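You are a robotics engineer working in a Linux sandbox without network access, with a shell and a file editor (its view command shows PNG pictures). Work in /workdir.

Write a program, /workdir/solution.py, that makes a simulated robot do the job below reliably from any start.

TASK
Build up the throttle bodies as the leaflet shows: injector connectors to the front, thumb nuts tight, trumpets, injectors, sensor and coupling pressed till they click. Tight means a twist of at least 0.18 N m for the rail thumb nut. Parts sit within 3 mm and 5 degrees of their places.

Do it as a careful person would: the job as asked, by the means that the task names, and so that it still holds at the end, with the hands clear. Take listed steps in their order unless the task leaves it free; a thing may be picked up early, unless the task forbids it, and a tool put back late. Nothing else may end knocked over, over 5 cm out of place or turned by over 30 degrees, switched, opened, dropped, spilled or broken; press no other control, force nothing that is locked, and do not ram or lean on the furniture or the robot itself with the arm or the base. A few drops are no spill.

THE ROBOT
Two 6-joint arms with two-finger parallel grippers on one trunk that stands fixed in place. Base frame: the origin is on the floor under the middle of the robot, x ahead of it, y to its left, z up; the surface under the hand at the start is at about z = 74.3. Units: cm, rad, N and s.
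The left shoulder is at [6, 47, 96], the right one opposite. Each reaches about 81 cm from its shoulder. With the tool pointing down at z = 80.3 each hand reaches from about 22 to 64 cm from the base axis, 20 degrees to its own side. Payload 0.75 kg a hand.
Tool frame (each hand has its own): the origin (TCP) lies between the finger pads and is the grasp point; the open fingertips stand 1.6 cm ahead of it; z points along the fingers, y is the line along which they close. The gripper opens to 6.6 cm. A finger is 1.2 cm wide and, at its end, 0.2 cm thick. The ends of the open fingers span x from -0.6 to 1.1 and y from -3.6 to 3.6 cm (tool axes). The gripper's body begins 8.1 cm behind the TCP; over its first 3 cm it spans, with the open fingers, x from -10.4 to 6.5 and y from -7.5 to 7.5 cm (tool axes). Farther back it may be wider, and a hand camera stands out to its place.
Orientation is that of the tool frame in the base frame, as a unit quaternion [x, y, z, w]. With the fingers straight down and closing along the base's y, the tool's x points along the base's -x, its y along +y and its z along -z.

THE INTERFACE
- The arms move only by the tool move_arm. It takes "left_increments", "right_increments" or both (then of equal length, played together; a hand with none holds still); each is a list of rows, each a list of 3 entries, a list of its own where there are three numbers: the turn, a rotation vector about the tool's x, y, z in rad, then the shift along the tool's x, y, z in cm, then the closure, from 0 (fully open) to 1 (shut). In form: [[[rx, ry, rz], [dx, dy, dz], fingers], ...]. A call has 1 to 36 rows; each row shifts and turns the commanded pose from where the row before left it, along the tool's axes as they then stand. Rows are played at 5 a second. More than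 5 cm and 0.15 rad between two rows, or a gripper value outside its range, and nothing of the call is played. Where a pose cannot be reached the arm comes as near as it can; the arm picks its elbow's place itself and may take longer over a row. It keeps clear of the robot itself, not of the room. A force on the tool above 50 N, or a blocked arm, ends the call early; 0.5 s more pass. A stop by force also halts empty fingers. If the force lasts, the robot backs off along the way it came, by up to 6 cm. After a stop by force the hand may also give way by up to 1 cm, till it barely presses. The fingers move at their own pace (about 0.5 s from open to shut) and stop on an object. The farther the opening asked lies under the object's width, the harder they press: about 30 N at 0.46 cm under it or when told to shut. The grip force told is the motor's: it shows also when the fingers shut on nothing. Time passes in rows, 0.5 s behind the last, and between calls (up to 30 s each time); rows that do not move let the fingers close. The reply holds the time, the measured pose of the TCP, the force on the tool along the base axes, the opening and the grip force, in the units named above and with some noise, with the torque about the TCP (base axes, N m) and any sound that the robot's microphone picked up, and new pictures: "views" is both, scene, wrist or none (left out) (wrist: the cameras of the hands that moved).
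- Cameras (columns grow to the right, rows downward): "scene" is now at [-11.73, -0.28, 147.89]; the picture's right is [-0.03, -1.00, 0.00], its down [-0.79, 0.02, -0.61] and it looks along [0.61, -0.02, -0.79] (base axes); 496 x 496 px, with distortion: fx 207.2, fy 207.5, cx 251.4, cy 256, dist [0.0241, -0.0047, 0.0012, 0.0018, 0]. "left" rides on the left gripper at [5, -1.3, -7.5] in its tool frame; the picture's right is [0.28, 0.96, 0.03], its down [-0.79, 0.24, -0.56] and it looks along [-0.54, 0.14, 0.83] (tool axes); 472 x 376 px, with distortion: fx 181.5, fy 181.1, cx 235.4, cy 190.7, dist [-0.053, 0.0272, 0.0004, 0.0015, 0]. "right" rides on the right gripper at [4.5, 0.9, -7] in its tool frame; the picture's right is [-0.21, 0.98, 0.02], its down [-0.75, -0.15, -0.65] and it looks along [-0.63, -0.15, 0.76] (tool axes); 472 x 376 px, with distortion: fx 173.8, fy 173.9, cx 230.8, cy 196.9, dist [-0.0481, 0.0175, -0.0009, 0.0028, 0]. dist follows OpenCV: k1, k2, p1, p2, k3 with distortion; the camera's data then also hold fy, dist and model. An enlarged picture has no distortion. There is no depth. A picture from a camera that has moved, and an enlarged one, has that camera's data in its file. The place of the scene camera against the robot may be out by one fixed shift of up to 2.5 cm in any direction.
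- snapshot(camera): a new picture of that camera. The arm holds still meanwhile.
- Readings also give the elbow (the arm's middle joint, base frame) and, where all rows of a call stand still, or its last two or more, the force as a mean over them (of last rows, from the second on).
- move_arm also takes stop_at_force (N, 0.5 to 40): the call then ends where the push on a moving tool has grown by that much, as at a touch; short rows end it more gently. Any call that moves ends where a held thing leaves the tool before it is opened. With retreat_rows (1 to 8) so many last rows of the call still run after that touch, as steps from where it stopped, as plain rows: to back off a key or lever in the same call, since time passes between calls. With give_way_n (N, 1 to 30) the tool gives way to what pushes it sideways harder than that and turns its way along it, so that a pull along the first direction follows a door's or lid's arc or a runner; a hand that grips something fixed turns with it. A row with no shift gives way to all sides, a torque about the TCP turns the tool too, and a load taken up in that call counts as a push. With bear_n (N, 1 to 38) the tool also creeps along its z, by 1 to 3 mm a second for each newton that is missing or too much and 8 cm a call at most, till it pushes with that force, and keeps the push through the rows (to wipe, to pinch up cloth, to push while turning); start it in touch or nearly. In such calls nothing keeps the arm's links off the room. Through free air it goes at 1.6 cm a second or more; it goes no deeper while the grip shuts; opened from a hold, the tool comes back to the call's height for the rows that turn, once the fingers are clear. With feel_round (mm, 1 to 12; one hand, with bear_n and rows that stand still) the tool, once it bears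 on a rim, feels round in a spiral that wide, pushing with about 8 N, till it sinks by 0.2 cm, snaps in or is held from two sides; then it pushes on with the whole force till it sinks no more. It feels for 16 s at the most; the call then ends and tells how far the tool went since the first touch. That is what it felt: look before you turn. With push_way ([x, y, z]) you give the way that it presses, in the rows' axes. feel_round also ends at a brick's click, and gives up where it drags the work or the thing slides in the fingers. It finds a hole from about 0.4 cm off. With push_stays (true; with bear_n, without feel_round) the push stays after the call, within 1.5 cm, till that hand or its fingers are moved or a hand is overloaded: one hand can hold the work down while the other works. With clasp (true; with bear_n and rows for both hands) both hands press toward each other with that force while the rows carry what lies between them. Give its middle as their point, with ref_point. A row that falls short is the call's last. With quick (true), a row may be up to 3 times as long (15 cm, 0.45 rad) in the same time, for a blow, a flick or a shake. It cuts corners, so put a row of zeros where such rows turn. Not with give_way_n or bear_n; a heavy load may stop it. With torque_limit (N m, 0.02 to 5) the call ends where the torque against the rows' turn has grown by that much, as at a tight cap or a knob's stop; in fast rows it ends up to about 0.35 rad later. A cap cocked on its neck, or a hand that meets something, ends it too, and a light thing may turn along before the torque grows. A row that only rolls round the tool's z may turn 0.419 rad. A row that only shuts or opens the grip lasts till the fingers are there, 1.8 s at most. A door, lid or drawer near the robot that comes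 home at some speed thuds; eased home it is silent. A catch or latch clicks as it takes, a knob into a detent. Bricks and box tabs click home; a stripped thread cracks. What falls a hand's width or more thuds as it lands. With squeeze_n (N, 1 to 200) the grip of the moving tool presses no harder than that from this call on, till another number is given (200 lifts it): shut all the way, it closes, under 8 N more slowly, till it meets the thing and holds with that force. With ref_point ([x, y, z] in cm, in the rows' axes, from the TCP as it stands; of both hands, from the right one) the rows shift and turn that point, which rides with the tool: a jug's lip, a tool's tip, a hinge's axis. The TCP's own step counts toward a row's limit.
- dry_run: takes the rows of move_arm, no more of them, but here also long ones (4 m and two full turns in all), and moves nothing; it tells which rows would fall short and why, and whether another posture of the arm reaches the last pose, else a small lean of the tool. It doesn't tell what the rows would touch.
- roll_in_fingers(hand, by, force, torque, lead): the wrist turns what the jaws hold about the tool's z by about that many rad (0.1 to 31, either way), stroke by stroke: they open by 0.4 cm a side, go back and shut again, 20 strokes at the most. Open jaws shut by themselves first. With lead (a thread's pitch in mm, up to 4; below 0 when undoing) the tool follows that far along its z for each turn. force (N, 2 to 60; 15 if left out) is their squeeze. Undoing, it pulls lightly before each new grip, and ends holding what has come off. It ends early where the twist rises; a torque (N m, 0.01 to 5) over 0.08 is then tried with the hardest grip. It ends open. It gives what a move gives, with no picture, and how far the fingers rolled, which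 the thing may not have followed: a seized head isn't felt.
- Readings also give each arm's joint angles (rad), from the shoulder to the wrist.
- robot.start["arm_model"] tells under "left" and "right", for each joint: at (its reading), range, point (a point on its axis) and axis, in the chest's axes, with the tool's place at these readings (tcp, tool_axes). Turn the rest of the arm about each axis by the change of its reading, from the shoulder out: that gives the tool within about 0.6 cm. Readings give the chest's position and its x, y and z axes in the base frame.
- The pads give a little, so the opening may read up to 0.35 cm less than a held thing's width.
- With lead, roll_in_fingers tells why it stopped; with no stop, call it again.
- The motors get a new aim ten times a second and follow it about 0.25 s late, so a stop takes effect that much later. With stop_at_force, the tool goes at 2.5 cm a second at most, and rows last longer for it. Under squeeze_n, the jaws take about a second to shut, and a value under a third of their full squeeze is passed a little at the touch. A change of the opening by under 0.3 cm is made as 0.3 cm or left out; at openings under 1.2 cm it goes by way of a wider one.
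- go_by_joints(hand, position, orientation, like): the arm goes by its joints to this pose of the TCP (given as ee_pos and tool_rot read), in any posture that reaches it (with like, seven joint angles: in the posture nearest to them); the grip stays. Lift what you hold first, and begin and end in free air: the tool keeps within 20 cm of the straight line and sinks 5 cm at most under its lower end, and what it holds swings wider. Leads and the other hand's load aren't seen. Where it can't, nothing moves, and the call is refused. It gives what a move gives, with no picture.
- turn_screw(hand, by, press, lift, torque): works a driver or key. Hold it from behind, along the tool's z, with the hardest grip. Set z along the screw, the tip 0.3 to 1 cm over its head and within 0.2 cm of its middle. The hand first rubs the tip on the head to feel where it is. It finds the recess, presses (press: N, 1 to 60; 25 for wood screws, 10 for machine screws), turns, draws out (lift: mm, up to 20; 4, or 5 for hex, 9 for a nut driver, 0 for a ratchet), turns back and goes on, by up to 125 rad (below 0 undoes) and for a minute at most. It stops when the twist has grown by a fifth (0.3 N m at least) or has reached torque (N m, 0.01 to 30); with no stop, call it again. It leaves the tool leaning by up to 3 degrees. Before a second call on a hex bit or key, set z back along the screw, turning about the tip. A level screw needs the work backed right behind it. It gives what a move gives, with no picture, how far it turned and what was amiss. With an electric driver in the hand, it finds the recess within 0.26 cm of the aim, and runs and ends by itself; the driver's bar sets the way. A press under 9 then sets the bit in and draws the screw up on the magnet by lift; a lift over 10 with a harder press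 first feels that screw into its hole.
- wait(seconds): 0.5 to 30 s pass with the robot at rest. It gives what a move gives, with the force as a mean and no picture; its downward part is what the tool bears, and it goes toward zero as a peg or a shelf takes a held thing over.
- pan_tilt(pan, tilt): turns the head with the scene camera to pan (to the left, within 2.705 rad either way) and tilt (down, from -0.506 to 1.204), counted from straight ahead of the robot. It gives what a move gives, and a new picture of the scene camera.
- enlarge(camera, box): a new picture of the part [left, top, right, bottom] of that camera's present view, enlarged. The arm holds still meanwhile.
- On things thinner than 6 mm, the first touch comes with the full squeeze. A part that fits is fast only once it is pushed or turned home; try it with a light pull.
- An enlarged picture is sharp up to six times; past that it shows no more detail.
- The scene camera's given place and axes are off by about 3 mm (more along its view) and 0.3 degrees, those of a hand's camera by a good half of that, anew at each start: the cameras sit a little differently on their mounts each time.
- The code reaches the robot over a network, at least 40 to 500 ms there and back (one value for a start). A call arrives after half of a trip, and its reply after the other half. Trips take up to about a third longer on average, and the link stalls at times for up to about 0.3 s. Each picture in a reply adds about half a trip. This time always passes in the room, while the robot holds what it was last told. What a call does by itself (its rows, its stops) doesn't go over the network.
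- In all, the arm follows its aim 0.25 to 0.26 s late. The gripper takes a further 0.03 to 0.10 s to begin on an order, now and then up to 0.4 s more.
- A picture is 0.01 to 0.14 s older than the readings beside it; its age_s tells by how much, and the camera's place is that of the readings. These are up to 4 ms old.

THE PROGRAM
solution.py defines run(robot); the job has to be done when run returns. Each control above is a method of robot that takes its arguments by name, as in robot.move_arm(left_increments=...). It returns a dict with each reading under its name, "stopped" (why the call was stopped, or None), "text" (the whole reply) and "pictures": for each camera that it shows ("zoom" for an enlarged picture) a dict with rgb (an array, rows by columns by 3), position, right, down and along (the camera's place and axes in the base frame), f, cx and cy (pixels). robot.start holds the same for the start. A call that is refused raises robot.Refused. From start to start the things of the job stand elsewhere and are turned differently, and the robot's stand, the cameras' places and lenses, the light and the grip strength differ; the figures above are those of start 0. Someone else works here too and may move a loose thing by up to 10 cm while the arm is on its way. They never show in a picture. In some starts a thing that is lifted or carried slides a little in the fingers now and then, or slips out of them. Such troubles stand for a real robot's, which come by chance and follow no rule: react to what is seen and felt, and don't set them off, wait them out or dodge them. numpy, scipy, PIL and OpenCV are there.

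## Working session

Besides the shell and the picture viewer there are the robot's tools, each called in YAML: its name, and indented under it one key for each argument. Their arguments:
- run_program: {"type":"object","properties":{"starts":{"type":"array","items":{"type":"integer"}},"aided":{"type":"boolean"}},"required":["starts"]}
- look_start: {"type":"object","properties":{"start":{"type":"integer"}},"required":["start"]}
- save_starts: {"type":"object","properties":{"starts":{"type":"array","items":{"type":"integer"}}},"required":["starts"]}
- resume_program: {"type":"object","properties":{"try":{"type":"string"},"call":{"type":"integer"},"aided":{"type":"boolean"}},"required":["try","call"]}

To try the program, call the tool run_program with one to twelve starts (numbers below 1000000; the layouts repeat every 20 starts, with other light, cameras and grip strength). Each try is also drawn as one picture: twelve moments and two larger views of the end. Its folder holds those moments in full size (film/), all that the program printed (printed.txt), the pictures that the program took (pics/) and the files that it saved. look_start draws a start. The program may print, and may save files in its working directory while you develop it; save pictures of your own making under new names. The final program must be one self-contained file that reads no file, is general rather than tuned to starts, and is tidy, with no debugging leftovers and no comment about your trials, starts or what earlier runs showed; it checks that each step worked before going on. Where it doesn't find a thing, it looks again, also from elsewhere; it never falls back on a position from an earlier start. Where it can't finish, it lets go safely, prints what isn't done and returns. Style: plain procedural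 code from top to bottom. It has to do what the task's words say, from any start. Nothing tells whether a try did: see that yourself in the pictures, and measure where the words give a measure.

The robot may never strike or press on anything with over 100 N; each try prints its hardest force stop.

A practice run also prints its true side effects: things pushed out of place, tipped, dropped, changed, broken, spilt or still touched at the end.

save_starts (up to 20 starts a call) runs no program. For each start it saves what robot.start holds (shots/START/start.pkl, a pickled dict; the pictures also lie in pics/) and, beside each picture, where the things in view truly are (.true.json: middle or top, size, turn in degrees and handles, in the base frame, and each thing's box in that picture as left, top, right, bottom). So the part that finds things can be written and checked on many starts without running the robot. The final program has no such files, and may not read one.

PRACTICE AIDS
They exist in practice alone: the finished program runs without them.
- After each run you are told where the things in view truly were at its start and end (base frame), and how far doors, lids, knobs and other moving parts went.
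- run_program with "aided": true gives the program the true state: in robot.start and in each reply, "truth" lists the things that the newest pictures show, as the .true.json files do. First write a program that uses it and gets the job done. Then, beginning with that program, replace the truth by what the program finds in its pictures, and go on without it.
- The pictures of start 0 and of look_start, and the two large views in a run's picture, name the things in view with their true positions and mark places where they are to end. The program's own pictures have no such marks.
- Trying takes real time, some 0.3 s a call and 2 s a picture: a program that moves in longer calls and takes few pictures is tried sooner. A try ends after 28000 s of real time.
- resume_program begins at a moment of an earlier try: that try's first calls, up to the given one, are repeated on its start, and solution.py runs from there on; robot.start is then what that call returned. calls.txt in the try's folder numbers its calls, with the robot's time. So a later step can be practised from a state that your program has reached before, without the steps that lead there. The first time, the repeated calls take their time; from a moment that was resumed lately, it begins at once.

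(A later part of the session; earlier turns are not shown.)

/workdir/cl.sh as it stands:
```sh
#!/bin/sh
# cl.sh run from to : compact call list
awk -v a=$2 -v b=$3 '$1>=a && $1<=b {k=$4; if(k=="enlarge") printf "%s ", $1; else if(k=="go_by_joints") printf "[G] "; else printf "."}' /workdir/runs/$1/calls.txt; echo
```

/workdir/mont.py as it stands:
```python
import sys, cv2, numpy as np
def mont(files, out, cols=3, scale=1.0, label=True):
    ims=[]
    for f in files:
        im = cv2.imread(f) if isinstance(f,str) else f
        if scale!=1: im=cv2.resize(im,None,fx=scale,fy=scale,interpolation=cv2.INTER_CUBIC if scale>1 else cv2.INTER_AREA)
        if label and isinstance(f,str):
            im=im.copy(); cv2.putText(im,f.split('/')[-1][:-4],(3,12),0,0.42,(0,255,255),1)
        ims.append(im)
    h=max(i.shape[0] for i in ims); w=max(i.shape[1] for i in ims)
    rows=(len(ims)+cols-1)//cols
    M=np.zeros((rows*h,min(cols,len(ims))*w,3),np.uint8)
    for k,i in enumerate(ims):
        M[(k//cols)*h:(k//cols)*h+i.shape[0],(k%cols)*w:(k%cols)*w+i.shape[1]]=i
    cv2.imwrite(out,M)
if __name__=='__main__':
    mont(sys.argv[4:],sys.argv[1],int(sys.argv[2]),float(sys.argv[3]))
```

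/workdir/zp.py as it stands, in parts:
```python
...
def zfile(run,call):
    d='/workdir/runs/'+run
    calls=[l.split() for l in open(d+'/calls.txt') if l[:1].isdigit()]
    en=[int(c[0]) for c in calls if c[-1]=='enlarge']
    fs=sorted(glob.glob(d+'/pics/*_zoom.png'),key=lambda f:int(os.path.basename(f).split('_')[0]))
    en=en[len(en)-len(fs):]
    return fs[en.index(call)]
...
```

run_program:
  starts: [361,362,363,364,365,366,367,368,369,370,371,372]

```text
start 361: the program ran to its end; ended at 2018 s after 1097 calls; force stops 0; side effects: none; picture: runs/074_start361/film.png
truly, at the start (base frame, cm): trumpet seal ring middle [72.9, -27.1, 73.7]; trumpet seal ring middle [30.0, 1.5, 73.7]; trumpet seal ring middle [37.7, -31.8, 73.7]; fuel rail middle [56.4, 37.5, 74.9], turned -105.0 degrees; short intake trumpet middle [54.0, -12.8, 75.3], turned 34.0 degrees; green injector middle [63.8, 38.9, 76.5], turned -95.0 degrees; long intake trumpet middle [51.2, -42.9, 76.3], turned 177.0 degrees; green injector middle [63.3, 34.3, 76.5], turned -95.0 degrees; short intake trumpet middle [54.4, -24.6, 75.3], turned 98.0 degrees; green injector middle [62.9, 29.7, 76.5], turned -95.0 degrees; air pressure sensor middle [64.7, 43.5, 75.9], turned -95.0 degrees; fuel coupling middle [40.5, 19.6, 75.0], turned 81.0 degrees; rail thumb nut middle [46.9, 26.4, 74.1], turned 93.0 degrees; rail thumb nut middle [49.1, 39.8, 74.1], turned 84.0 degrees; throttle body bank middle [54.5, 8.1, 78.3], turned -90.0 degrees
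truly, at the end (base frame, cm): trumpet seal ring middle [33.0, -12.5, 79.6]; trumpet seal ring middle [33.2, -5.1, 79.6]; trumpet seal ring middle [33.0, 2.4, 79.6]; fuel rail middle [27.7, -5.2, 81.4], turned 91.0 degrees; short intake trumpet middle [33.0, 2.3, 82.0], turned 43.0 degrees; green injector middle [27.2, -5.1, 78.3], turned -88.0 degrees; long intake trumpet middle [33.1, -5.1, 83.1], turned -149.0 degrees; green injector middle [27.1, 2.2, 78.3], turned -89.0 degrees; short intake trumpet middle [33.2, -12.4, 82.0], turned 167.0 degrees; green injector middle [27.2, -12.4, 78.3], turned -88.0 degrees; air pressure sensor middle [33.7, 7.7, 77.7], turned 170.0 degrees; fuel coupling middle [27.7, -5.2, 83.5], turned 33.0 degrees; rail thumb nut middle [27.8, -16.3, 82.5], turned 33.0 degrees; rail thumb nut middle [27.6, 6.1, 82.5], turned -62.0 degrees
Trying again: the long trumpet does not lie as it did
All parts are mounted.

start 362: the program ran to its end; ended at 1616 s after 881 calls; force stops 0; side effects: none; picture: runs/074_start362/film.png
truly, at the start (base frame, cm): trumpet seal ring middle [50.6, -39.7, 75.2]; trumpet seal ring middle [37.6, -14.5, 75.2]; trumpet seal ring middle [31.5, -35.1, 75.2]; fuel rail middle [54.5, 43.5, 76.4], turned -10.0 degrees; short intake trumpet middle [60.5, -14.4, 76.8], turned -10.0 degrees; green injector middle [58.9, 30.5, 78.1], turned -95.0 degrees; long intake trumpet middle [44.5, -47.0, 77.9], turned 97.0 degrees; green injector middle [58.4, 25.8, 78.1], turned -95.0 degrees; short intake trumpet middle [49.5, -25.2, 76.8], turned 92.0 degrees; green injector middle [58.0, 21.2, 78.1], turned -95.0 degrees; air pressure sensor middle [59.8, 35.1, 77.5], turned -95.0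 degrees; fuel coupling middle [32.7, 16.3, 75.8], turned -39.0 degrees; rail thumb nut middle [32.6, 20.9, 75.6], turned 93.0 degrees; rail thumb nut middle [35.2, 38.0, 75.6], turned -89.0 degrees; throttle body bank middle [48.7, -0.3, 79.9], turned -89.0 degrees
truly, at the end (base frame, cm): trumpet seal ring middle [32.8, -4.5, 81.2]; trumpet seal ring middle [32.8, 2.9, 81.2]; trumpet seal ring middle [32.9, -12.1, 81.2]; fuel rail middle [27.3, -4.6, 83.0], turned -90.0 degrees; short intake trumpet middle [32.7, -12.0, 83.6], turned 20.0 degrees; green injector middle [26.8, 2.8, 79.8], turned -90.0 degrees; long intake trumpet middle [32.7, -4.6, 84.7], turned 158.0 degrees; green injector middle [26.7, -4.6, 79.8], turned -90.0 degrees; short intake trumpet middle [32.7, 2.8, 83.6], turned 122.0 degrees; green injector middle [26.7, -12.0, 79.8], turned -91.0 degrees; air pressure sensor middle [33.5, 8.2, 79.3], turned -122.0 degrees; fuel coupling middle [27.3, -4.6, 85.1], turned 21.0 degrees; rail thumb nut middle [27.2, -15.9, 84.2], turned 24.0 degrees; rail thumb nut middle [27.3, 6.7, 84.2], turned 106.0 degrees
All parts are mounted.

start 363: the program ran to its end; ended at 1763 s after 1006 calls; force stops 0; side effects: none; picture: runs/074_start363/film.png
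truly, at the start (base frame, cm): trumpet seal ring middle [31.4, 5.0, 73.8]; trumpet seal ring middle [29.3, -7.5, 73.8]; trumpet seal ring middle [66.0, -35.2, 73.8]; fuel rail middle [54.7, 35.8, 75.0], turned -111.0 degrees; short intake trumpet middle [52.4, -21.5, 75.4], turned -158.0 degrees; green injector middle [61.6, 36.0, 76.6], turned -96.0 degrees; long intake trumpet middle [48.9, -46.2, 76.4], turned 171.0 degrees; green injector middle [61.1, 31.4, 76.6], turned -96.0 degrees; short intake trumpet middle [49.9, -29.5, 75.4], turned 118.0 degrees; green injector middle [60.6, 26.9, 76.6], turned -96.0 degrees; air pressure sensor middle [62.7, 40.5, 76.0], turned -96.0 degrees; fuel coupling middle [31.2, 19.0, 75.1], turned 30.0 degrees; rail thumb nut middle [45.0, 31.5, 74.2], turned 94.0 degrees; rail thumb nut middle [38.5, 34.0, 74.2], turned 69.0 degrees; throttle body bank middle [50.8, 3.6, 78.4], turned -85.0 degrees
truly, at the end (base frame, cm): trumpet seal ring middle [33.7, -4.5, 79.7]; trumpet seal ring middle [33.6, 3.0, 79.7]; trumpet seal ring middle [33.8, -11.7, 79.7]; fuel rail middle [28.3, -4.5, 81.5], turned 90.0 degrees; short intake trumpet middle [33.6, -11.7, 82.1], turned -127.0 degrees; green injector middle [27.7, 2.8, 78.3], turned -90.0 degrees; long intake trumpet middle [33.6, -4.4, 83.1], turned -128.0 degrees; green injector middle [27.7, -4.5, 78.3], turned -89.0 degrees; short intake trumpet middle [33.6, 2.8, 82.1], turned 149.0 degrees; green injector middle [27.7, -11.7, 78.3], turned -90.0 degrees; air pressure sensor middle [34.3, 8.2, 77.8], turned -125.0 degrees; fuel coupling middle [28.3, -4.5, 83.5], turned 1.0 degrees; rail thumb nut middle [28.3, -15.5, 82.6], turned -50.0 degrees; rail thumb nut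 middle [28.2, 6.6, 82.6], turned -89.0 degrees
All parts are mounted.

start 364: the program ran to its end; ended at 1816 s after 1013 calls; force stops 0; side effects: none; picture: runs/074_start364/film.png
truly, at the start (base frame, cm): trumpet seal ring middle [34.6, -5.9, 74.5]; trumpet seal ring middle [63.0, -24.9, 74.5]; trumpet seal ring middle [52.6, -43.3, 74.5]; fuel rail middle [68.9, 21.7, 75.7], turned 76.0 degrees; short intake trumpet middle [52.2, -28.6, 76.1], turned 15.0 degrees; green injector middle [57.0, 27.7, 77.3], turned -89.0 degrees; long intake trumpet middle [67.1, -32.7, 77.1], turned 94.0 degrees; green injector middle [57.1, 23.1, 77.3], turned -89.0 degrees; short intake trumpet middle [54.4, -35.1, 76.1], turned 75.0 degrees; green injector middle [57.2, 18.5, 77.3], turned -89.0 degrees; air pressure sensor middle [57.4, 32.3, 76.8], turned -89.0 degrees; fuel coupling middle [35.7, 6.0, 75.8], turned 136.0 degrees; rail thumb nut middle [35.0, 22.7, 74.9], turned 83.0 degrees; rail thumb nut middle [35.3, 28.4, 74.9], turned 99.0 degrees; throttle body bank middle [51.2, -6.0, 79.1], turned -44.0 degrees
truly, at the end (base frame, cm): trumpet seal ring middle [32.8, 2.8, 80.4]; trumpet seal ring middle [33.6, -11.7, 80.4]; trumpet seal ring middle [33.2, -4.5, 80.4]; fuel rail middle [27.8, -4.7, 82.2], turned 92.0 degrees; short intake trumpet middle [33.4, -11.7, 82.8], turned 73.0 degrees; green injector middle [27.0, 2.6, 79.1], turned -91.0 degrees; long intake trumpet middle [33.2, -4.5, 83.8], turned 125.0 degrees; green injector middle [27.3, -4.7, 79.1], turned -87.0 degrees; short intake trumpet middle [32.9, 2.8, 82.8], turned 167.0 degrees; green injector middle [27.6, -11.9, 79.1], turned -87.0 degrees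; air pressure sensor middle [33.5, 8.1, 78.5], turned -147.0 degrees; fuel coupling middle [27.8, -4.7, 84.2], turned 17.0 degrees; rail thumb nut middle [28.2, -15.7, 83.3], turned -57.0 degrees; rail thumb nut middle [27.4, 6.4, 83.3], turned 21.0 degrees
Trying again: a move was stopped: stopped in row 6 (left hand): the held thing left the tool; the commanded pose is now the measured one
All parts are mounted.

start 365: the program ran to its end; ended at 1655 s after 961 calls; force stops 0; side effects: none; picture: runs/074_start365/film.png
truly, at the start (base frame, cm): trumpet seal ring middle [61.6, -19.0, 75.1]; trumpet seal ring middle [64.2, -34.8, 75.1]; trumpet seal ring middle [26.6, -36.1, 75.1]; fuel rail middle [29.7, 32.7, 76.3], turned -99.0 degrees; short intake trumpet middle [51.1, -48.5, 76.6], turned 68.0 degrees; green injector middle [56.0, 28.0, 77.9], turned -90.0 degrees; long intake trumpet middle [53.7, -29.4, 77.7], turned 101.0 degrees; green injector middle [56.0, 23.4, 77.9], turned -90.0 degrees; short intake trumpet middle [56.7, -38.5, 76.6], turned 77.0 degrees; green injector middle [56.0, 18.9, 77.9], turned -90.0 degrees; air pressure sensor middle [56.5, 32.6, 77.3], turned -90.0 degrees; fuel coupling middle [34.1, 12.2, 76.4], turned 98.0 degrees; rail thumb nut middle [48.7, 27.9, 75.4], turned 77.0 degrees; rail thumb nut middle [38.3, 24.7, 75.4], turned 91.0 degrees; throttle body bank middle [48.7, -5.1, 79.7], turned -126.0 degrees
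truly, at the end (base frame, cm): trumpet seal ring middle [33.0, -11.6, 81.0]; trumpet seal ring middle [33.0, -4.6, 81.0]; fuel rail middle [27.7, -4.4, 82.7], turned -92.0 degrees; short intake trumpet middle [33.3, 2.8, 83.3], turned 127.0 degrees; green injector middle [27.2, -4.3, 79.6], turned -91.0 degrees; long intake trumpet middle [33.1, -4.4, 84.4], turned 129.0 degrees; green injector middle [27.4, 3.0, 79.6], turned -93.0 degrees; short intake trumpet middle [32.9, -11.7, 83.3], turned 136.0 degrees; green injector middle [27.0, -11.5, 79.6], turned -92.0 degrees; air pressure sensor middle [34.2, 8.2, 79.0], turned 133.0 degrees; fuel coupling middle [27.7, -4.3, 84.8], turned 81.0 degrees; rail thumb nut middle [27.4, -15.3, 83.8], turned 21.0 degrees; rail thumb nut middle [28.0, 6.8, 83.8], turned 24.0 degrees
Trying again: the rail does not lie as it did
All parts are mounted.

start 366: the program ran to its end; ended at 1906 s after 1024 calls; force stops 0; side effects: none; picture: runs/074_start366/film.png
truly, at the start (base frame, cm): trumpet seal ring middle [31.0, -11.4, 75.3]; trumpet seal ring middle [54.8, -44.9, 75.3]; trumpet seal ring middle [57.2, -34.7, 75.3]; fuel rail middle [52.5, 9.9, 76.5], turned -83.0 degrees; short intake trumpet middle [52.7, -65.6, 76.8], turned 135.0 degrees; green injector middle [58.9, 10.6, 78.0], turned -96.0 degrees; long intake trumpet middle [45.2, -44.8, 77.8], turned 78.0 degrees; green injector middle [58.4, 6.2, 78.0], turned -96.0 degrees; short intake trumpet middle [52.7, -56.3, 76.8], turned 89.0 degrees; green injector middle [57.9, 1.8, 78.0], turned -96.0 degrees; air pressure sensor middle [59.9, 15.0, 77.5], turned -96.0 degrees; fuel coupling middle [32.2, -4.7, 75.8], turned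 -91.0 degrees; rail thumb nut middle [47.1, 9.4, 75.7], turned 78.0 degrees; rail thumb nut middle [43.7, 18.8, 75.7], turned 79.0 degrees; throttle body bank middle [48.2, -20.5, 79.8], turned -96.0 degrees
truly, at the end (base frame, cm): trumpet seal ring middle [32.8, -11.3, 81.0]; trumpet seal ring middle [33.2, -4.3, 81.0]; trumpet seal ring middle [33.3, 2.6, 81.0]; fuel rail middle [27.9, -4.3, 82.7], turned -91.0 degrees; short intake trumpet middle [33.2, 2.6, 83.3], turned -137.0 degrees; green injector middle [27.2, -11.3, 79.7], turned -89.0 degrees; long intake trumpet middle [33.1, -4.4, 84.3], turned 134.0 degrees; green injector middle [27.4, -4.3, 79.7], turned -89.0 degrees; short intake trumpet middle [32.9, -11.4, 83.3], turned 178.0 degrees; green injector middle [27.5, 2.8, 79.7], turned -91.0 degrees; air pressure sensor middle [34.1, 7.8, 79.2], turned 137.0 degrees; fuel coupling middle [27.9, -4.3, 84.7], turned -83.0 degrees; rail thumb nut middle [27.6, -15.0, 83.8], turned 92.0 degrees; rail thumb nut middle [28.1, 6.4, 83.8], turned 29.0 degrees
Trying again: the coupling does not lie as it did
Trying again: a move was stopped: stopped in row 13 (left hand): the held thing left the tool; the commanded pose is now the measured one
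Trying again: the injector has swung in the fingers
All parts are mounted.

start 367: the program ran to its end; ended at 1885 s after 986 calls; force stops 0; side effects: none; picture: runs/074_start367/film.png
truly, at the start (base frame, cm): trumpet seal ring middle [35.6, -10.6, 74.4]; trumpet seal ring middle [63.6, -43.7, 74.4]; trumpet seal ring middle [27.8, -26.7, 74.4]; fuel rail middle [33.6, 14.2, 75.6], turned 86.0 degrees; short intake trumpet middle [41.0, -62.5, 76.0], turned -38.0 degrees; green injector middle [57.3, 18.4, 77.2], turned -91.0 degrees; long intake trumpet middle [50.8, -45.6, 77.0], turned 66.0 degrees; green injector middle [57.3, 13.8, 77.2], turned -91.0 degrees; short intake trumpet middle [58.9, -33.7, 76.0], turned 135.0 degrees; green injector middle [57.2, 9.2, 77.2], turned -91.0 degrees; air pressure sensor middle [57.9, 22.9, 76.7], turned -91.0 degrees; fuel coupling middle [50.9, 8.4, 75.7], turned 117.0 degrees; rail thumb nut middle [41.5, 11.6, 74.8], turned -161.0 degrees; rail thumb nut middle [47.5, 18.5, 74.8], turned 113.0 degrees; throttle body bank middle [50.0, -12.7, 79.0], turned -139.0 degrees
truly, at the end (base frame, cm): trumpet seal ring middle [46.8, -32.7, 74.4]; trumpet seal ring middle [63.6, -43.7, 74.4]; trumpet seal ring middle [27.8, -26.7, 74.4]; fuel rail middle [27.5, -4.5, 82.1], turned 88.0 degrees; short intake trumpet middle [41.0, -62.5, 76.0], turned -38.0 degrees; green injector middle [26.7, -11.6, 78.9], turned -91.0 degrees; long intake trumpet middle [50.8, -45.6, 77.0], turned 66.0 degrees; green injector middle [27.0, -4.4, 78.9], turned -92.0 degrees; short intake trumpet middle [58.9, -33.7, 76.0], turned 135.0 degrees; green injector middle [27.3, 2.8, 78.9], turned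 -93.0 degrees; air pressure sensor middle [34.1, 7.9, 78.4], turned -153.0 degrees; fuel coupling middle [45.2, 22.9, 75.7], turned 118.0 degrees; rail thumb nut middle [27.9, 6.6, 83.1], turned 97.0 degrees; rail thumb nut middle [27.1, -15.4, 83.1], turned 94.0 degrees
Trying again: the coupling does not lie as it did
Trying again: the coupling does not lie as it did
Trying again: the coupling does not lie as it did
Trying again: the coupling does not lie as it did
Trying again: the coupling does not lie as it did
Trying again: the coupling does not lie as it did
Trying again: the coupling does not lie as it did
Trying again: the coupling does not lie as it did
Trying again: the coupling does not lie as it did
Trying again: the coupling does not lie as it did
Trying again: the coupling does not lie as it did
Trying again: the coupling does not lie as it did
Trying again: the coupling does not lie as it did
Trying again: the coupling does not lie as it did
Trying again: the coupling does not lie as it did
Trying again: the coupling does not lie as it did
Trying again: the coupling does not lie as it did
Trying again: the coupling does not lie as it did
Not mounted: coupling, ring, ring, ring, short trumpet, long trumpet, short trumpet

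start 368: the program ran to its end; ended at 1747 s after 1011 calls; force stops 0; side effects: none; picture: runs/074_start368/film.png
truly, at the start (base frame, cm): trumpet seal ring middle [38.9, -9.5, 74.8]; trumpet seal ring middle [33.7, -30.6, 74.8]; trumpet seal ring middle [61.7, -29.8, 74.8]; fuel rail middle [40.9, 38.7, 75.9], turned -22.0 degrees; short intake trumpet middle [50.0, -29.8, 76.3], turned -89.0 degrees; green injector middle [57.4, 26.9, 77.5], turned -89.0 degrees; long intake trumpet middle [41.1, -55.7, 77.3], turned 96.0 degrees; green injector middle [57.4, 22.4, 77.5], turned -89.0 degrees; short intake trumpet middle [50.8, -38.3, 76.3], turned -79.0 degrees; green injector middle [57.5, 17.9, 77.5], turned -89.0 degrees; air pressure sensor middle [57.8, 31.4, 76.9], turned -89.0 degrees; fuel coupling middle [44.0, 12.9, 76.0], turned 108.0 degrees; rail thumb nut middle [31.0, 11.4, 75.1], turned -174.0 degrees; rail thumb nut middle [42.3, 22.1, 75.1], turned 135.0 degrees; throttle body bank middle [50.8, -6.2, 79.3], turned -93.0 degrees
truly, at the end (base frame, cm): trumpet seal ring middle [32.9, 2.1, 80.5]; trumpet seal ring middle [32.7, -12.0, 80.5]; fuel rail middle [27.5, -5.0, 82.3], turned -91.0 degrees; short intake trumpet middle [32.6, -12.2, 82.8], turned -29.0 degrees; green injector middle [27.1, 2.1, 79.2], turned -91.0 degrees; long intake trumpet middle [32.7, -5.1, 83.9], turned 155.0 degrees; green injector middle [27.0, -5.0, 79.2], turned -91.0 degrees; short intake trumpet middle [32.8, 2.0, 82.8], turned -18.0 degrees; green injector middle [26.9, -12.1, 79.2], turned -91.0 degrees; air pressure sensor middle [33.6, 7.2, 78.6], turned -59.0 degrees; fuel coupling middle [27.5, -5.0, 84.2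], turned 78.0 degrees; rail thumb nut middle [27.4, -15.9, 83.3], turned 101.0 degrees; rail thumb nut middle [27.6, 5.8, 83.3], turned 11.0 degrees
Trying again: the coupling does not lie as it did
All parts are mounted.

start 369: the program ran to its end; ended at 2134 s after 1143 calls; force stops 0; side effects: none; picture: runs/074_start369/film.png
truly, at the start (base frame, cm): trumpet seal ring middle [34.9, -39.7, 74.8]; trumpet seal ring middle [71.0, -38.0, 74.8]; trumpet seal ring middle [44.9, -17.4, 74.8]; fuel rail middle [54.2, 25.3, 75.9], turned -93.0 degrees; short intake trumpet middle [58.1, -52.8, 76.3], turned 37.0 degrees; green injector middle [66.2, 25.3, 77.5], turned -94.0 degrees; long intake trumpet middle [62.3, -27.2, 77.3], turned 105.0 degrees; green injector middle [65.9, 20.9, 77.5], turned -94.0 degrees; short intake trumpet middle [58.8, -36.4, 76.3], turned 71.0 degrees; green injector middle [65.6, 16.4, 77.5], turned -94.0 degrees; air pressure sensor middle [67.1, 29.8, 77.0], turned -94.0 degrees; fuel coupling middle [39.5, 9.6, 76.0], turned 82.0 degrees; rail thumb nut middle [43.1, 24.6, 75.2], turned 135.0 degrees; rail thumb nut middle [49.3, 15.8, 75.2], turned -11.0 degrees; throttle body bank middle [57.1, -6.3, 79.3], turned -46.0 degrees
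truly, at the end (base frame, cm): trumpet seal ring middle [33.1, -4.0, 80.6]; trumpet seal ring middle [33.4, -11.0, 80.6]; trumpet seal ring middle [33.3, 3.2, 80.6]; fuel rail middle [28.1, -4.2, 82.3], turned -89.0 degrees; short intake trumpet middle [33.2, 3.1, 82.9], turned 77.0 degrees; green injector middle [27.6, -11.3, 79.2], turned -86.0 degrees; long intake trumpet middle [33.3, -4.1, 83.9], turned 135.0 degrees; green injector middle [27.5, -4.1, 79.2], turned -88.0 degrees; short intake trumpet middle [33.4, -11.2, 82.9], turned 121.0 degrees; green injector middle [27.4, 3.0, 79.2], turned -88.0 degrees; air pressure sensor middle [33.8, 8.3, 78.7], turned -174.0 degrees; fuel coupling middle [28.1, -4.2, 84.3], turned 35.0 degrees; rail thumb nut middle [27.9, 6.7, 83.4], turned 8.0 degrees; rail thumb nut middle [28.2, -15.0, 83.4], turned -110.0 degrees
Trying again: a move was stopped: stopped in row 23 (left hand): the held thing left the tool; the commanded pose is now the measured one
Trying again: the fingers missed the injector
All parts are mounted.

start 370: the program ran to its end; ended at 1770 s after 1004 calls; force stops 0; side effects: none; picture: runs/074_start370/film.png
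truly, at the start (base frame, cm): trumpet seal ring middle [37.3, -5.9, 74.3]; trumpet seal ring middle [32.3, -37.3, 74.3]; trumpet seal ring middle [66.9, -13.6, 74.3]; fuel rail middle [54.2, 27.6, 75.5], turned -113.0 degrees; short intake trumpet middle [49.1, -44.4, 75.9], turned -97.0 degrees; green injector middle [60.0, 28.8, 77.1], turned -95.0 degrees; long intake trumpet middle [61.5, -36.6, 76.9], turned 85.0 degrees; green injector middle [59.6, 24.3, 77.1], turned -95.0 degrees; short intake trumpet middle [49.9, -28.2, 75.9], turned 40.0 degrees; green injector middle [59.2, 19.7, 77.1], turned -95.0 degrees; air pressure sensor middle [60.9, 33.3, 76.6], turned -95.0 degrees; fuel coupling middle [36.7, 14.5, 75.6], turned 47.0 degrees; rail thumb nut middle [46.8, 25.3, 74.7], turned 107.0 degrees; rail thumb nut middle [46.7, 35.9, 74.7], turned 106.0 degrees; throttle body bank middle [52.1, -2.5, 78.9], turned -82.0 degrees
truly, at the end (base frame, cm): trumpet seal ring middle [32.6, 3.3, 80.2]; trumpet seal ring middle [32.8, -4.1, 80.2]; trumpet seal ring middle [32.9, -11.1, 80.2]; fuel rail middle [27.5, -4.2, 82.0], turned 91.0 degrees; short intake trumpet middle [32.6, 3.2, 82.6], turned -42.0 degrees; long intake trumpet middle [32.8, -4.0, 83.6], turned 144.0 degrees; green injector middle [27.1, -11.4, 78.9], turned -86.0 degrees; short intake trumpet middle [32.9, -11.2, 82.6], turned 100.0 degrees; air pressure sensor middle [33.3, 8.6, 78.3], turned -94.0 degrees; fuel coupling middle [27.5, -4.2, 84.0], turned 38.0 degrees; rail thumb nut middle [27.2, 6.9, 83.1], turned 37.0 degrees; rail thumb nut middle [27.7, -15.2, 83.1], turned -13.0 degrees
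All parts are mounted.

start 371: the program ran to its end; ended at 2489 s after 1446 calls; force stops 0; side effects: none; picture: runs/074_start371/film.png
truly, at the start (base frame, cm): trumpet seal ring middle [40.4, -21.1, 73.6]; trumpet seal ring middle [64.4, -48.3, 73.6]; trumpet seal ring middle [70.4, -25.7, 73.6]; fuel rail middle [38.4, 16.6, 74.8], turned -73.0 degrees; short intake trumpet middle [45.1, -54.6, 75.2], turned 51.0 degrees; green injector middle [58.9, 26.0, 76.4], turned -90.0 degrees; long intake trumpet middle [61.1, -28.9, 76.2], turned -48.0 degrees; green injector middle [58.8, 21.6, 76.4], turned -90.0 degrees; short intake trumpet middle [54.9, -42.9, 75.2], turned 100.0 degrees; green injector middle [58.8, 17.2, 76.4], turned -90.0 degrees; air pressure sensor middle [59.4, 30.5, 75.8], turned -90.0 degrees; fuel coupling middle [44.2, 15.3, 74.9], turned 95.0 degrees; rail thumb nut middle [53.9, 23.4, 74.0], turned 108.0 degrees; rail thumb nut middle [50.5, 29.2, 74.0], turned 52.0 degrees; throttle body bank middle [52.1, -6.3, 78.1], turned -91.0 degrees
truly, at the end (base frame, cm): trumpet seal ring middle [32.7, 3.8, 79.4]; trumpet seal ring middle [32.6, -3.1, 79.4]; trumpet seal ring middle [56.7, -33.7, 73.8]; fuel rail middle [27.4, -3.3, 81.1], turned -90.0 degrees; short intake trumpet middle [45.1, -54.6, 75.2], turned 51.0 degrees; green injector middle [26.8, -10.3, 78.0], turned -91.0 degrees; long intake trumpet middle [44.8, -25.6, 76.2], turned -48.0 degrees; green injector middle [26.9, -3.3, 78.0], turned -90.0 degrees; short intake trumpet middle [54.9, -42.9, 75.2], turned 100.0 degrees; green injector middle [26.9, 3.7, 78.0], turned -91.0 degrees; air pressure sensor middle [33.3, 8.9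, 77.5], turned 59.0 degrees; fuel coupling middle [27.4, -3.2, 83.1], turned 66.0 degrees; rail thumb nut middle [27.4, 7.4, 82.1], turned 164.0 degrees; rail thumb nut middle [27.3, -14.0, 82.1], turned 112.0 degrees
Trying again: the rail does not lie as it did
Trying again: a move was stopped: stopped in row 8 (left hand): the held thing left the tool; the commanded pose is now the measured one
Trying again: the ring does not lie as it did
Trying again: the ring does not lie as it did
Trying again: the ring does not lie as it did
Trying again: the ring does not lie as it did
Trying again: the ring does not lie as it did
Trying again: the ring does not lie as it did
Trying again: the ring does not lie as it did
Trying again: the ring does not lie as it did
Trying again: the ring does not lie as it did
Trying again: the ring does not lie as it did
Trying again: the ring does not lie as it did
Trying again: the ring does not lie as it did
Trying again: the ring does not lie as it did
Trying again: the ring does not lie as it did
Trying again: the ring does not lie as it did
Not mounted: ring, short trumpet, long trumpet, short trumpet

start 372: the program ran to its end; ended at 1702 s after 990 calls; force stops 0; side effects: none; picture: runs/074_start372/film.png
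truly, at the start (base frame, cm): trumpet seal ring middle [75.7, -42.4, 75.3]; trumpet seal ring middle [38.6, 0.0, 75.3]; trumpet seal ring middle [41.9, -43.0, 75.3]; fuel rail middle [55.2, 41.7, 76.5], turned 177.0 degrees; short intake trumpet middle [56.8, -52.4, 76.9], turned 76.0 degrees; green injector middle [59.0, 24.7, 78.1], turned -86.0 degrees; long intake trumpet middle [56.8, -44.5, 77.9], turned 117.0 degrees; green injector middle [59.3, 20.1, 78.1], turned -86.0 degrees; short intake trumpet middle [66.8, -27.1, 76.9], turned 83.0 degrees; green injector middle [59.6, 15.6, 78.1], turned -86.0 degrees; air pressure sensor middle [59.1, 29.3, 77.6], turned -86.0 degrees; fuel coupling middle [51.5, 14.4, 76.6], turned 92.0 degrees; rail thumb nut middle [54.3, 19.4, 75.7], turned 75.0 degrees; rail thumb nut middle [48.8, 28.7, 75.7], turned 134.0 degrees; throttle body bank middle [54.5, -6.7, 79.9], turned -119.0 degrees
truly, at the end (base frame, cm): trumpet seal ring middle [32.2, -12.6, 81.2]; trumpet seal ring middle [32.6, 1.6, 81.2]; trumpet seal ring middle [32.4, -5.5, 81.2]; fuel rail middle [27.0, -5.5, 83.0], turned 89.0 degrees; short intake trumpet middle [32.5, 1.7, 83.6], turned 73.0 degrees; green injector middle [26.3, -12.6, 79.8], turned -91.0 degrees; long intake trumpet middle [32.3, -5.5, 84.6], turned 176.0 degrees; green injector middle [26.5, -5.4, 79.8], turned -90.0 degrees; short intake trumpet middle [32.1, -12.7, 83.6], turned 83.0 degrees; green injector middle [26.6, 1.8, 79.8], turned -92.0 degrees; air pressure sensor middle [33.4, 7.0, 79.3], turned -119.0 degrees; fuel coupling middle [27.0, -5.5, 85.0], turned 81.0 degrees; rail thumb nut middle [26.7, -16.4, 84.1], turned 18.0 degrees; rail thumb nut middle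 [27.2, 5.6, 84.1], turned 49.0 degrees
Trying again: there is no free place for the ring
Trying again: the short trumpet does not lie as it did
All parts are mounted.
```

```bash
cd /workdir && tail -60 runs/074_start367/calls.txt | cut -c1-130 && cat zp.py && ls runs/074_start367/pics | tail -5
```

```text
927 1770.8 s move_arm
928 1773.8 s move_arm
929 1774.7 s go_by_joints
930 1775.6 s go_by_joints
931 1783.6 s move_arm
932 1783.8 s enlarge
933 1784.1 s enlarge
934 1784.4 s enlarge
935 1785.2 s enlarge
936 1785.8 s enlarge
937 1786.3 s enlarge
938 1793.5 s move_arm
939 1793.7 s enlarge
940 1795.5 s move_arm
941 1796.6 s move_arm
942 1799.5 s move_arm
943 1800.4 s go_by_joints
944 1801.4 s go_by_joints
945 1809.4 s move_arm
946 1809.6 s enlarge
947 1809.9 s enlarge
948 1810.2 s enlarge
949 1811.0 s enlarge
950 1811.6 s enlarge
951 1818.6 s move_arm
952 1818.8 s enlarge
953 1820.6 s move_arm
954 1821.8 s move_arm
955 1824.6 s move_arm
956 1825.5 s go_by_joints
957 1826.4 s go_by_joints
958 1834.3 s move_arm
959 1834.5 s enlarge
960 1834.8 s enlarge
961 1835.1 s enlarge
962 1835.8 s enlarge
963 1836.4 s enlarge
964 1843.4 s move_arm
965 1843.7 s enlarge
966 1845.3 s move_arm
967 1846.4 s move_arm
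968 1849.4 s move_arm
969 1850.3 s go_by_joints
970 1851.2 s go_by_joints
971 1859.2 s move_arm
972 1859.4 s enlarge
973 1859.7 s enlarge
974 1860.0 s enlarge
975 1860.7 s enlarge
976 1861.3 s enlarge
977 1861.9 s enlarge
978 1862.5 s enlarge
979 1869.5 s move_arm
980 1869.7 s enlarge
981 1871.4 s move_arm
982 1872.5 s move_arm
983 1875.2 s move_arm
984 1876.2 s go_by_joints
985 1877.1 s go_by_joints
986 1884.8 s move_arm
"""zp.py size cols run:call[,call..] ... -> tmp/a.png"""
import sys,glob,cv2,numpy as np,os
from mont import mont
def zfile(run,call):
    d='/workdir/runs/'+run
    calls=[l.split() for l in open(d+'/calls.txt') if l[:1].isdigit()]
    en=[int(c[0]) for c in calls if c[-1]=='enlarge']
    fs=sorted(glob.glob(d+'/pics/*_zoom.png'),key=lambda f:int(os.path.basename(f).split('_')[0]))
    en=en[len(en)-len(fs):]
    return fs[en.index(call)]
if __name__=='__main__':
    size,cols=int(sys.argv[1]),int(sys.argv[2]); ims=[]
    for a in sys.argv[3:]:
        run,cs=a.split(':')
        for c in cs.split(','):
            im=cv2.imread(zfile(run,abs(int(c))))
            if int(c)>0: im=im[::-1,::-1]
            im=cv2.resize(im,None,fx=size/max(im.shape),fy=size/max(im.shape),interpolation=cv2.INTER_AREA).copy(); cv2.putText(im,run[-3:]+':'+c,(3,12),0,0.42,(0,255,255),1); ims.append(im)
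    if os.path.exists('/workdir/tmp/a.png'): os.remove('/workdir/tmp/a.png')
    mont(ims,'/workdir/tmp/a.png',cols)
997_zoom.png
998_zoom.json
998_zoom.png
999_zoom.json
999_zoom.png
```

```bash
cd /workdir && ./cl.sh 074_start371 1400 1446 && ./cl.sh 074_start367 700 800 && python3 zp.py 400 3 074_start367:-972,-973,-975,-976,-977,-978,980,965,952
```

```text
.1401 [G] ...[G] .1408 1409 1410 1411 1412 1413 1414 1415 1416 1417 .1419 1420 1421 ..1424 1425 1426 1427 1428 1429 ....1434 1435 1436 ...1440 [G] ...[G] .
.............................................[G] ..748 749 750 .752 ...[G] [G] .759 760 761 762 763 .765 ...[G] [G] .772 773 774 775 776 777 .779 ...[G] [G] .786 787 788 789 790 .792 ...[G] [G] .799 800 
```

View /workdir/tmp/a.png

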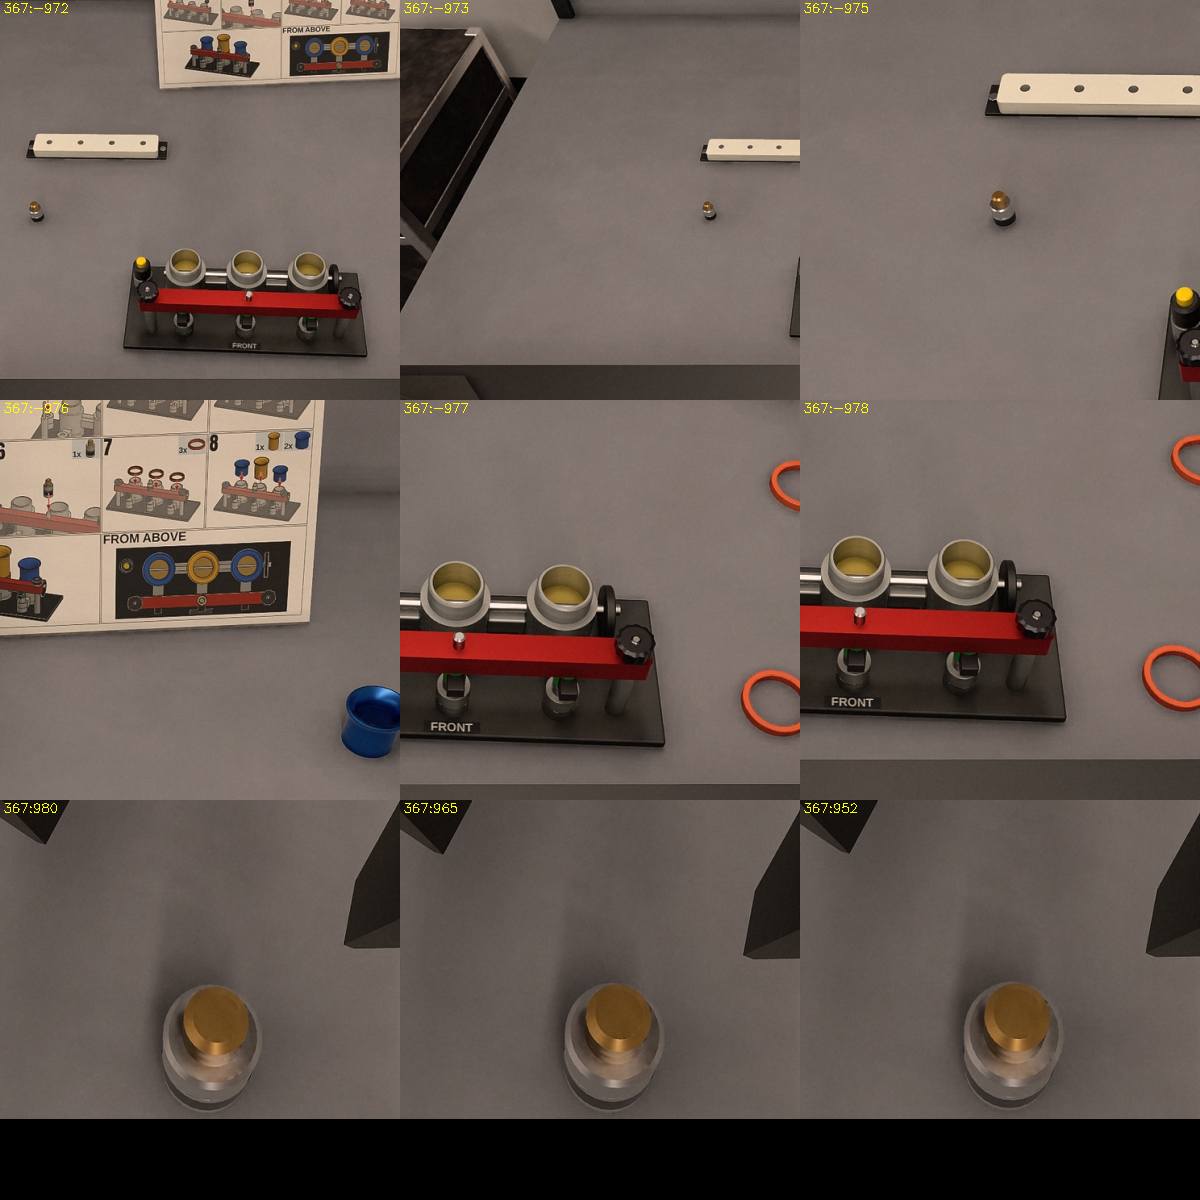

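```bash
cd /workdir && cat > off.py <<'E'
"""offline helpers for self-contained runs"""
from dv import *
from zp import zfile
import json
def load(run,call,camera):
    f=zfile(run,call); d=json.load(open(f[:-4]+'.json')); rgb=cv2.imread(f)[:,:,::-1].copy()
    return d,rgb
E
python3 -c "
from off import *
d,rgb=load('074_start367',980,'left'); print(d,rgb.shape)
d,rgb=load('074_start367',975,'left'); print(d,rgb.shape)
" | cut -c1-700; head -30 runs/074_start367/calls.txt | cut -c1-100 | tr '\n' ';'; ls runs/074_start367; python3 zp.py 400 3 074_start371:-1408,-1411,-1412,1419,1420,1424,1425,1435,1440
```

```text
{'position': [42.64, 24.2, 88.24], 'right': [-0.0362, 0.9993, 0.0103], 'down': [0.8115, 0.0233, 0.5839], 'along': [0.5833, 0.0295, -0.8117], 'f': 741.6, 'cx': 257.5, 'cy': 437.4, 'age_s': 0.078} (376, 472, 3)
{'position': [-11.45, 0.01, 148.23], 'right': [0.0003, -1.0, 0.0], 'down': [-0.771, -0.0002, -0.6368], 'along': [0.6368, 0.0002, -0.771], 'f': 1472.8, 'cx': 607.4, 'cy': 230.8, 'age_s': 0.102} (496, 496, 3)
1 0.8 s go_by_joints;2 5.4 s move_arm;3 6.3 s go_by_joints;4 10.0 s move_arm;5 11.3 s pan_tilt;6 11.7 s enlarge;7 11.9 s enlarge;8 12.2 s enlarge;9 12.6 s enlarge;10 15.7 s enlarge;11 18.6 s enlarge;12 21.1 s enlarge;13 23.8 s enlarge;14 26.2 s enlarge;15 28.9 s enlarge;16 32.3 s enlarge;17 36.8 s move_arm;18 37.0 s enlarge;19 37.4 s enlarge;20 39.7 s move_arm;21 39.9 s enlarge;22 40.3 s enlarge;23 44.2 s move_arm;24 44.5 s enlarge;25 44.9 s enlarge;26 47.4 s move_arm;27 47.7 s enlarge;28 52.7 s move_arm;29 53.0 s enlarge;30 55.8 s move_arm;calls.txt
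film
film.png
pics
printed.txt
solution.py
```

View /workdir/tmp/a.png

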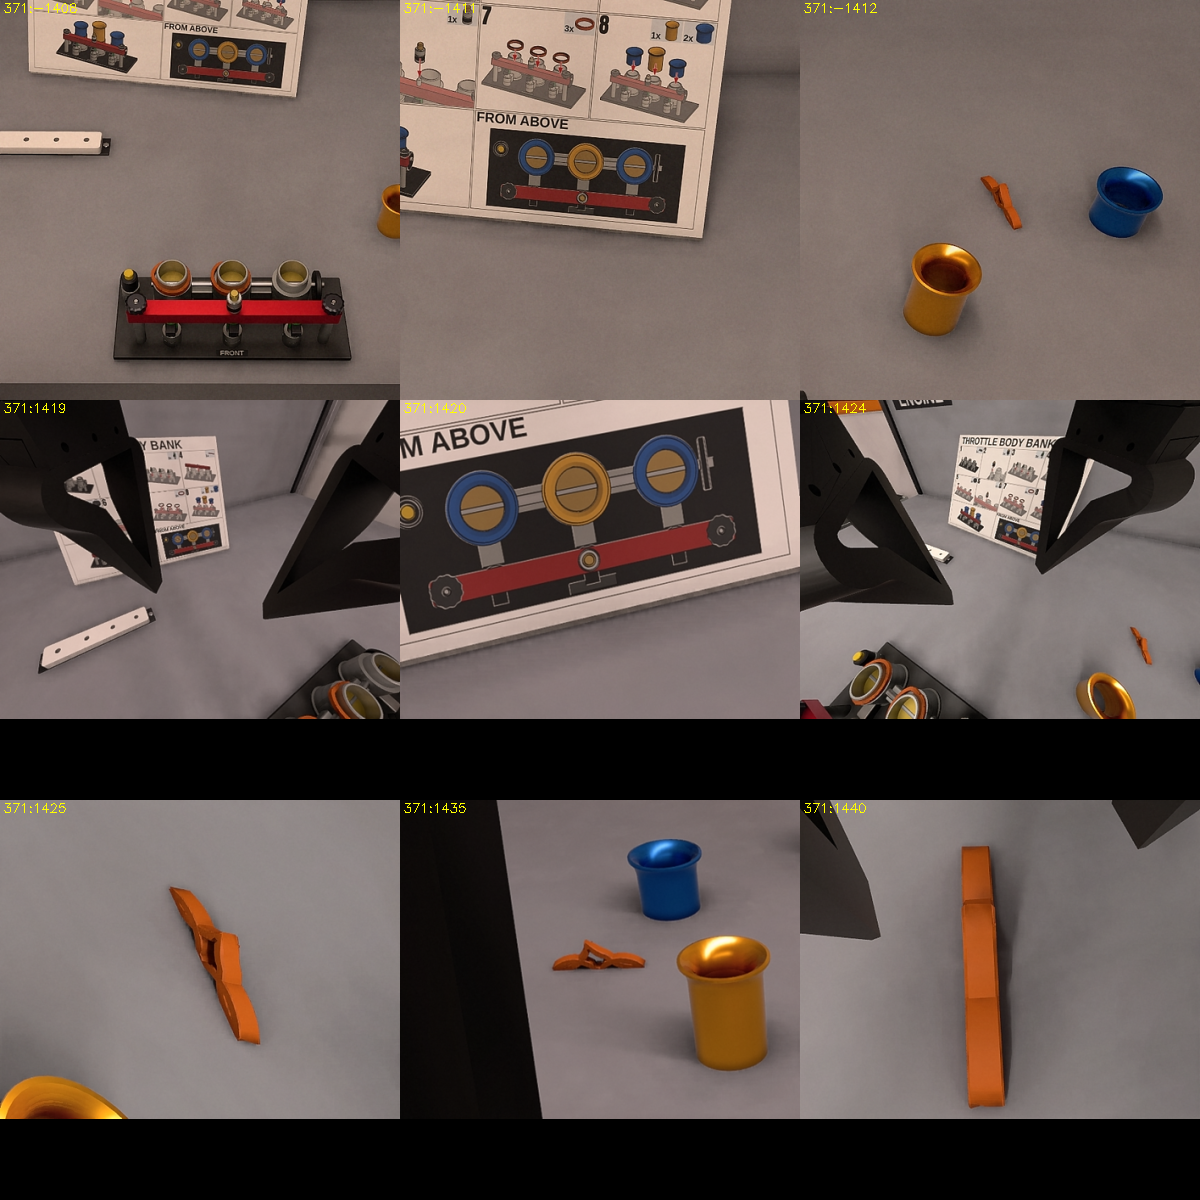

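```bash
cd /workdir && ./cl.sh 074_start371 760 1100
```

```text
.761 ...............777 778 779 .781 .........791 .793 794 ....................815 816 ..819 820 821 .823 ............836 ..839 840 ..................859 860 ..863 864 865 .867 .........877 ...........889 890 891 .893 ...............909 910 911 912 913 .915 ..............930 931 932 933 934 935 936 937 938 939 .941 942 943 ..946 947 948 949 950 951 ...955 [G] ...[G] .962 963 964 965 966 967 968 969 970 971 .973 974 975 ..978 979 980 981 982 983 ...987 [G] ...[G] .994 995 996 997 998 999 1000 1001 1002 1003 .1005 1006 ..1009 1010 1011 1012 1013 1014 1015 1016 ...1020 [G] ...[G] .1027 1028 1029 1030 1031 1032 1033 1034 1035 1036 .1038 1039 1040 ...1044 1045 1046 1047 1048 1049 1050 1051 ...1055 [G] ...[G] .1062 1063 1064 1065 1066 1067 1068 1069 1070 1071 1072 .1074 1075 1076 1077 ..1080 1081 1082 1083 1084 1085 ...1089 [G] ...[G] .1096 1097 1098 1099 1100 
```

```bash
cd /workdir && python3 zp.py 400 3 074_start371:-865,867,-891,893,-911,-912,915,-932,-934
```

```text
(no output)
```

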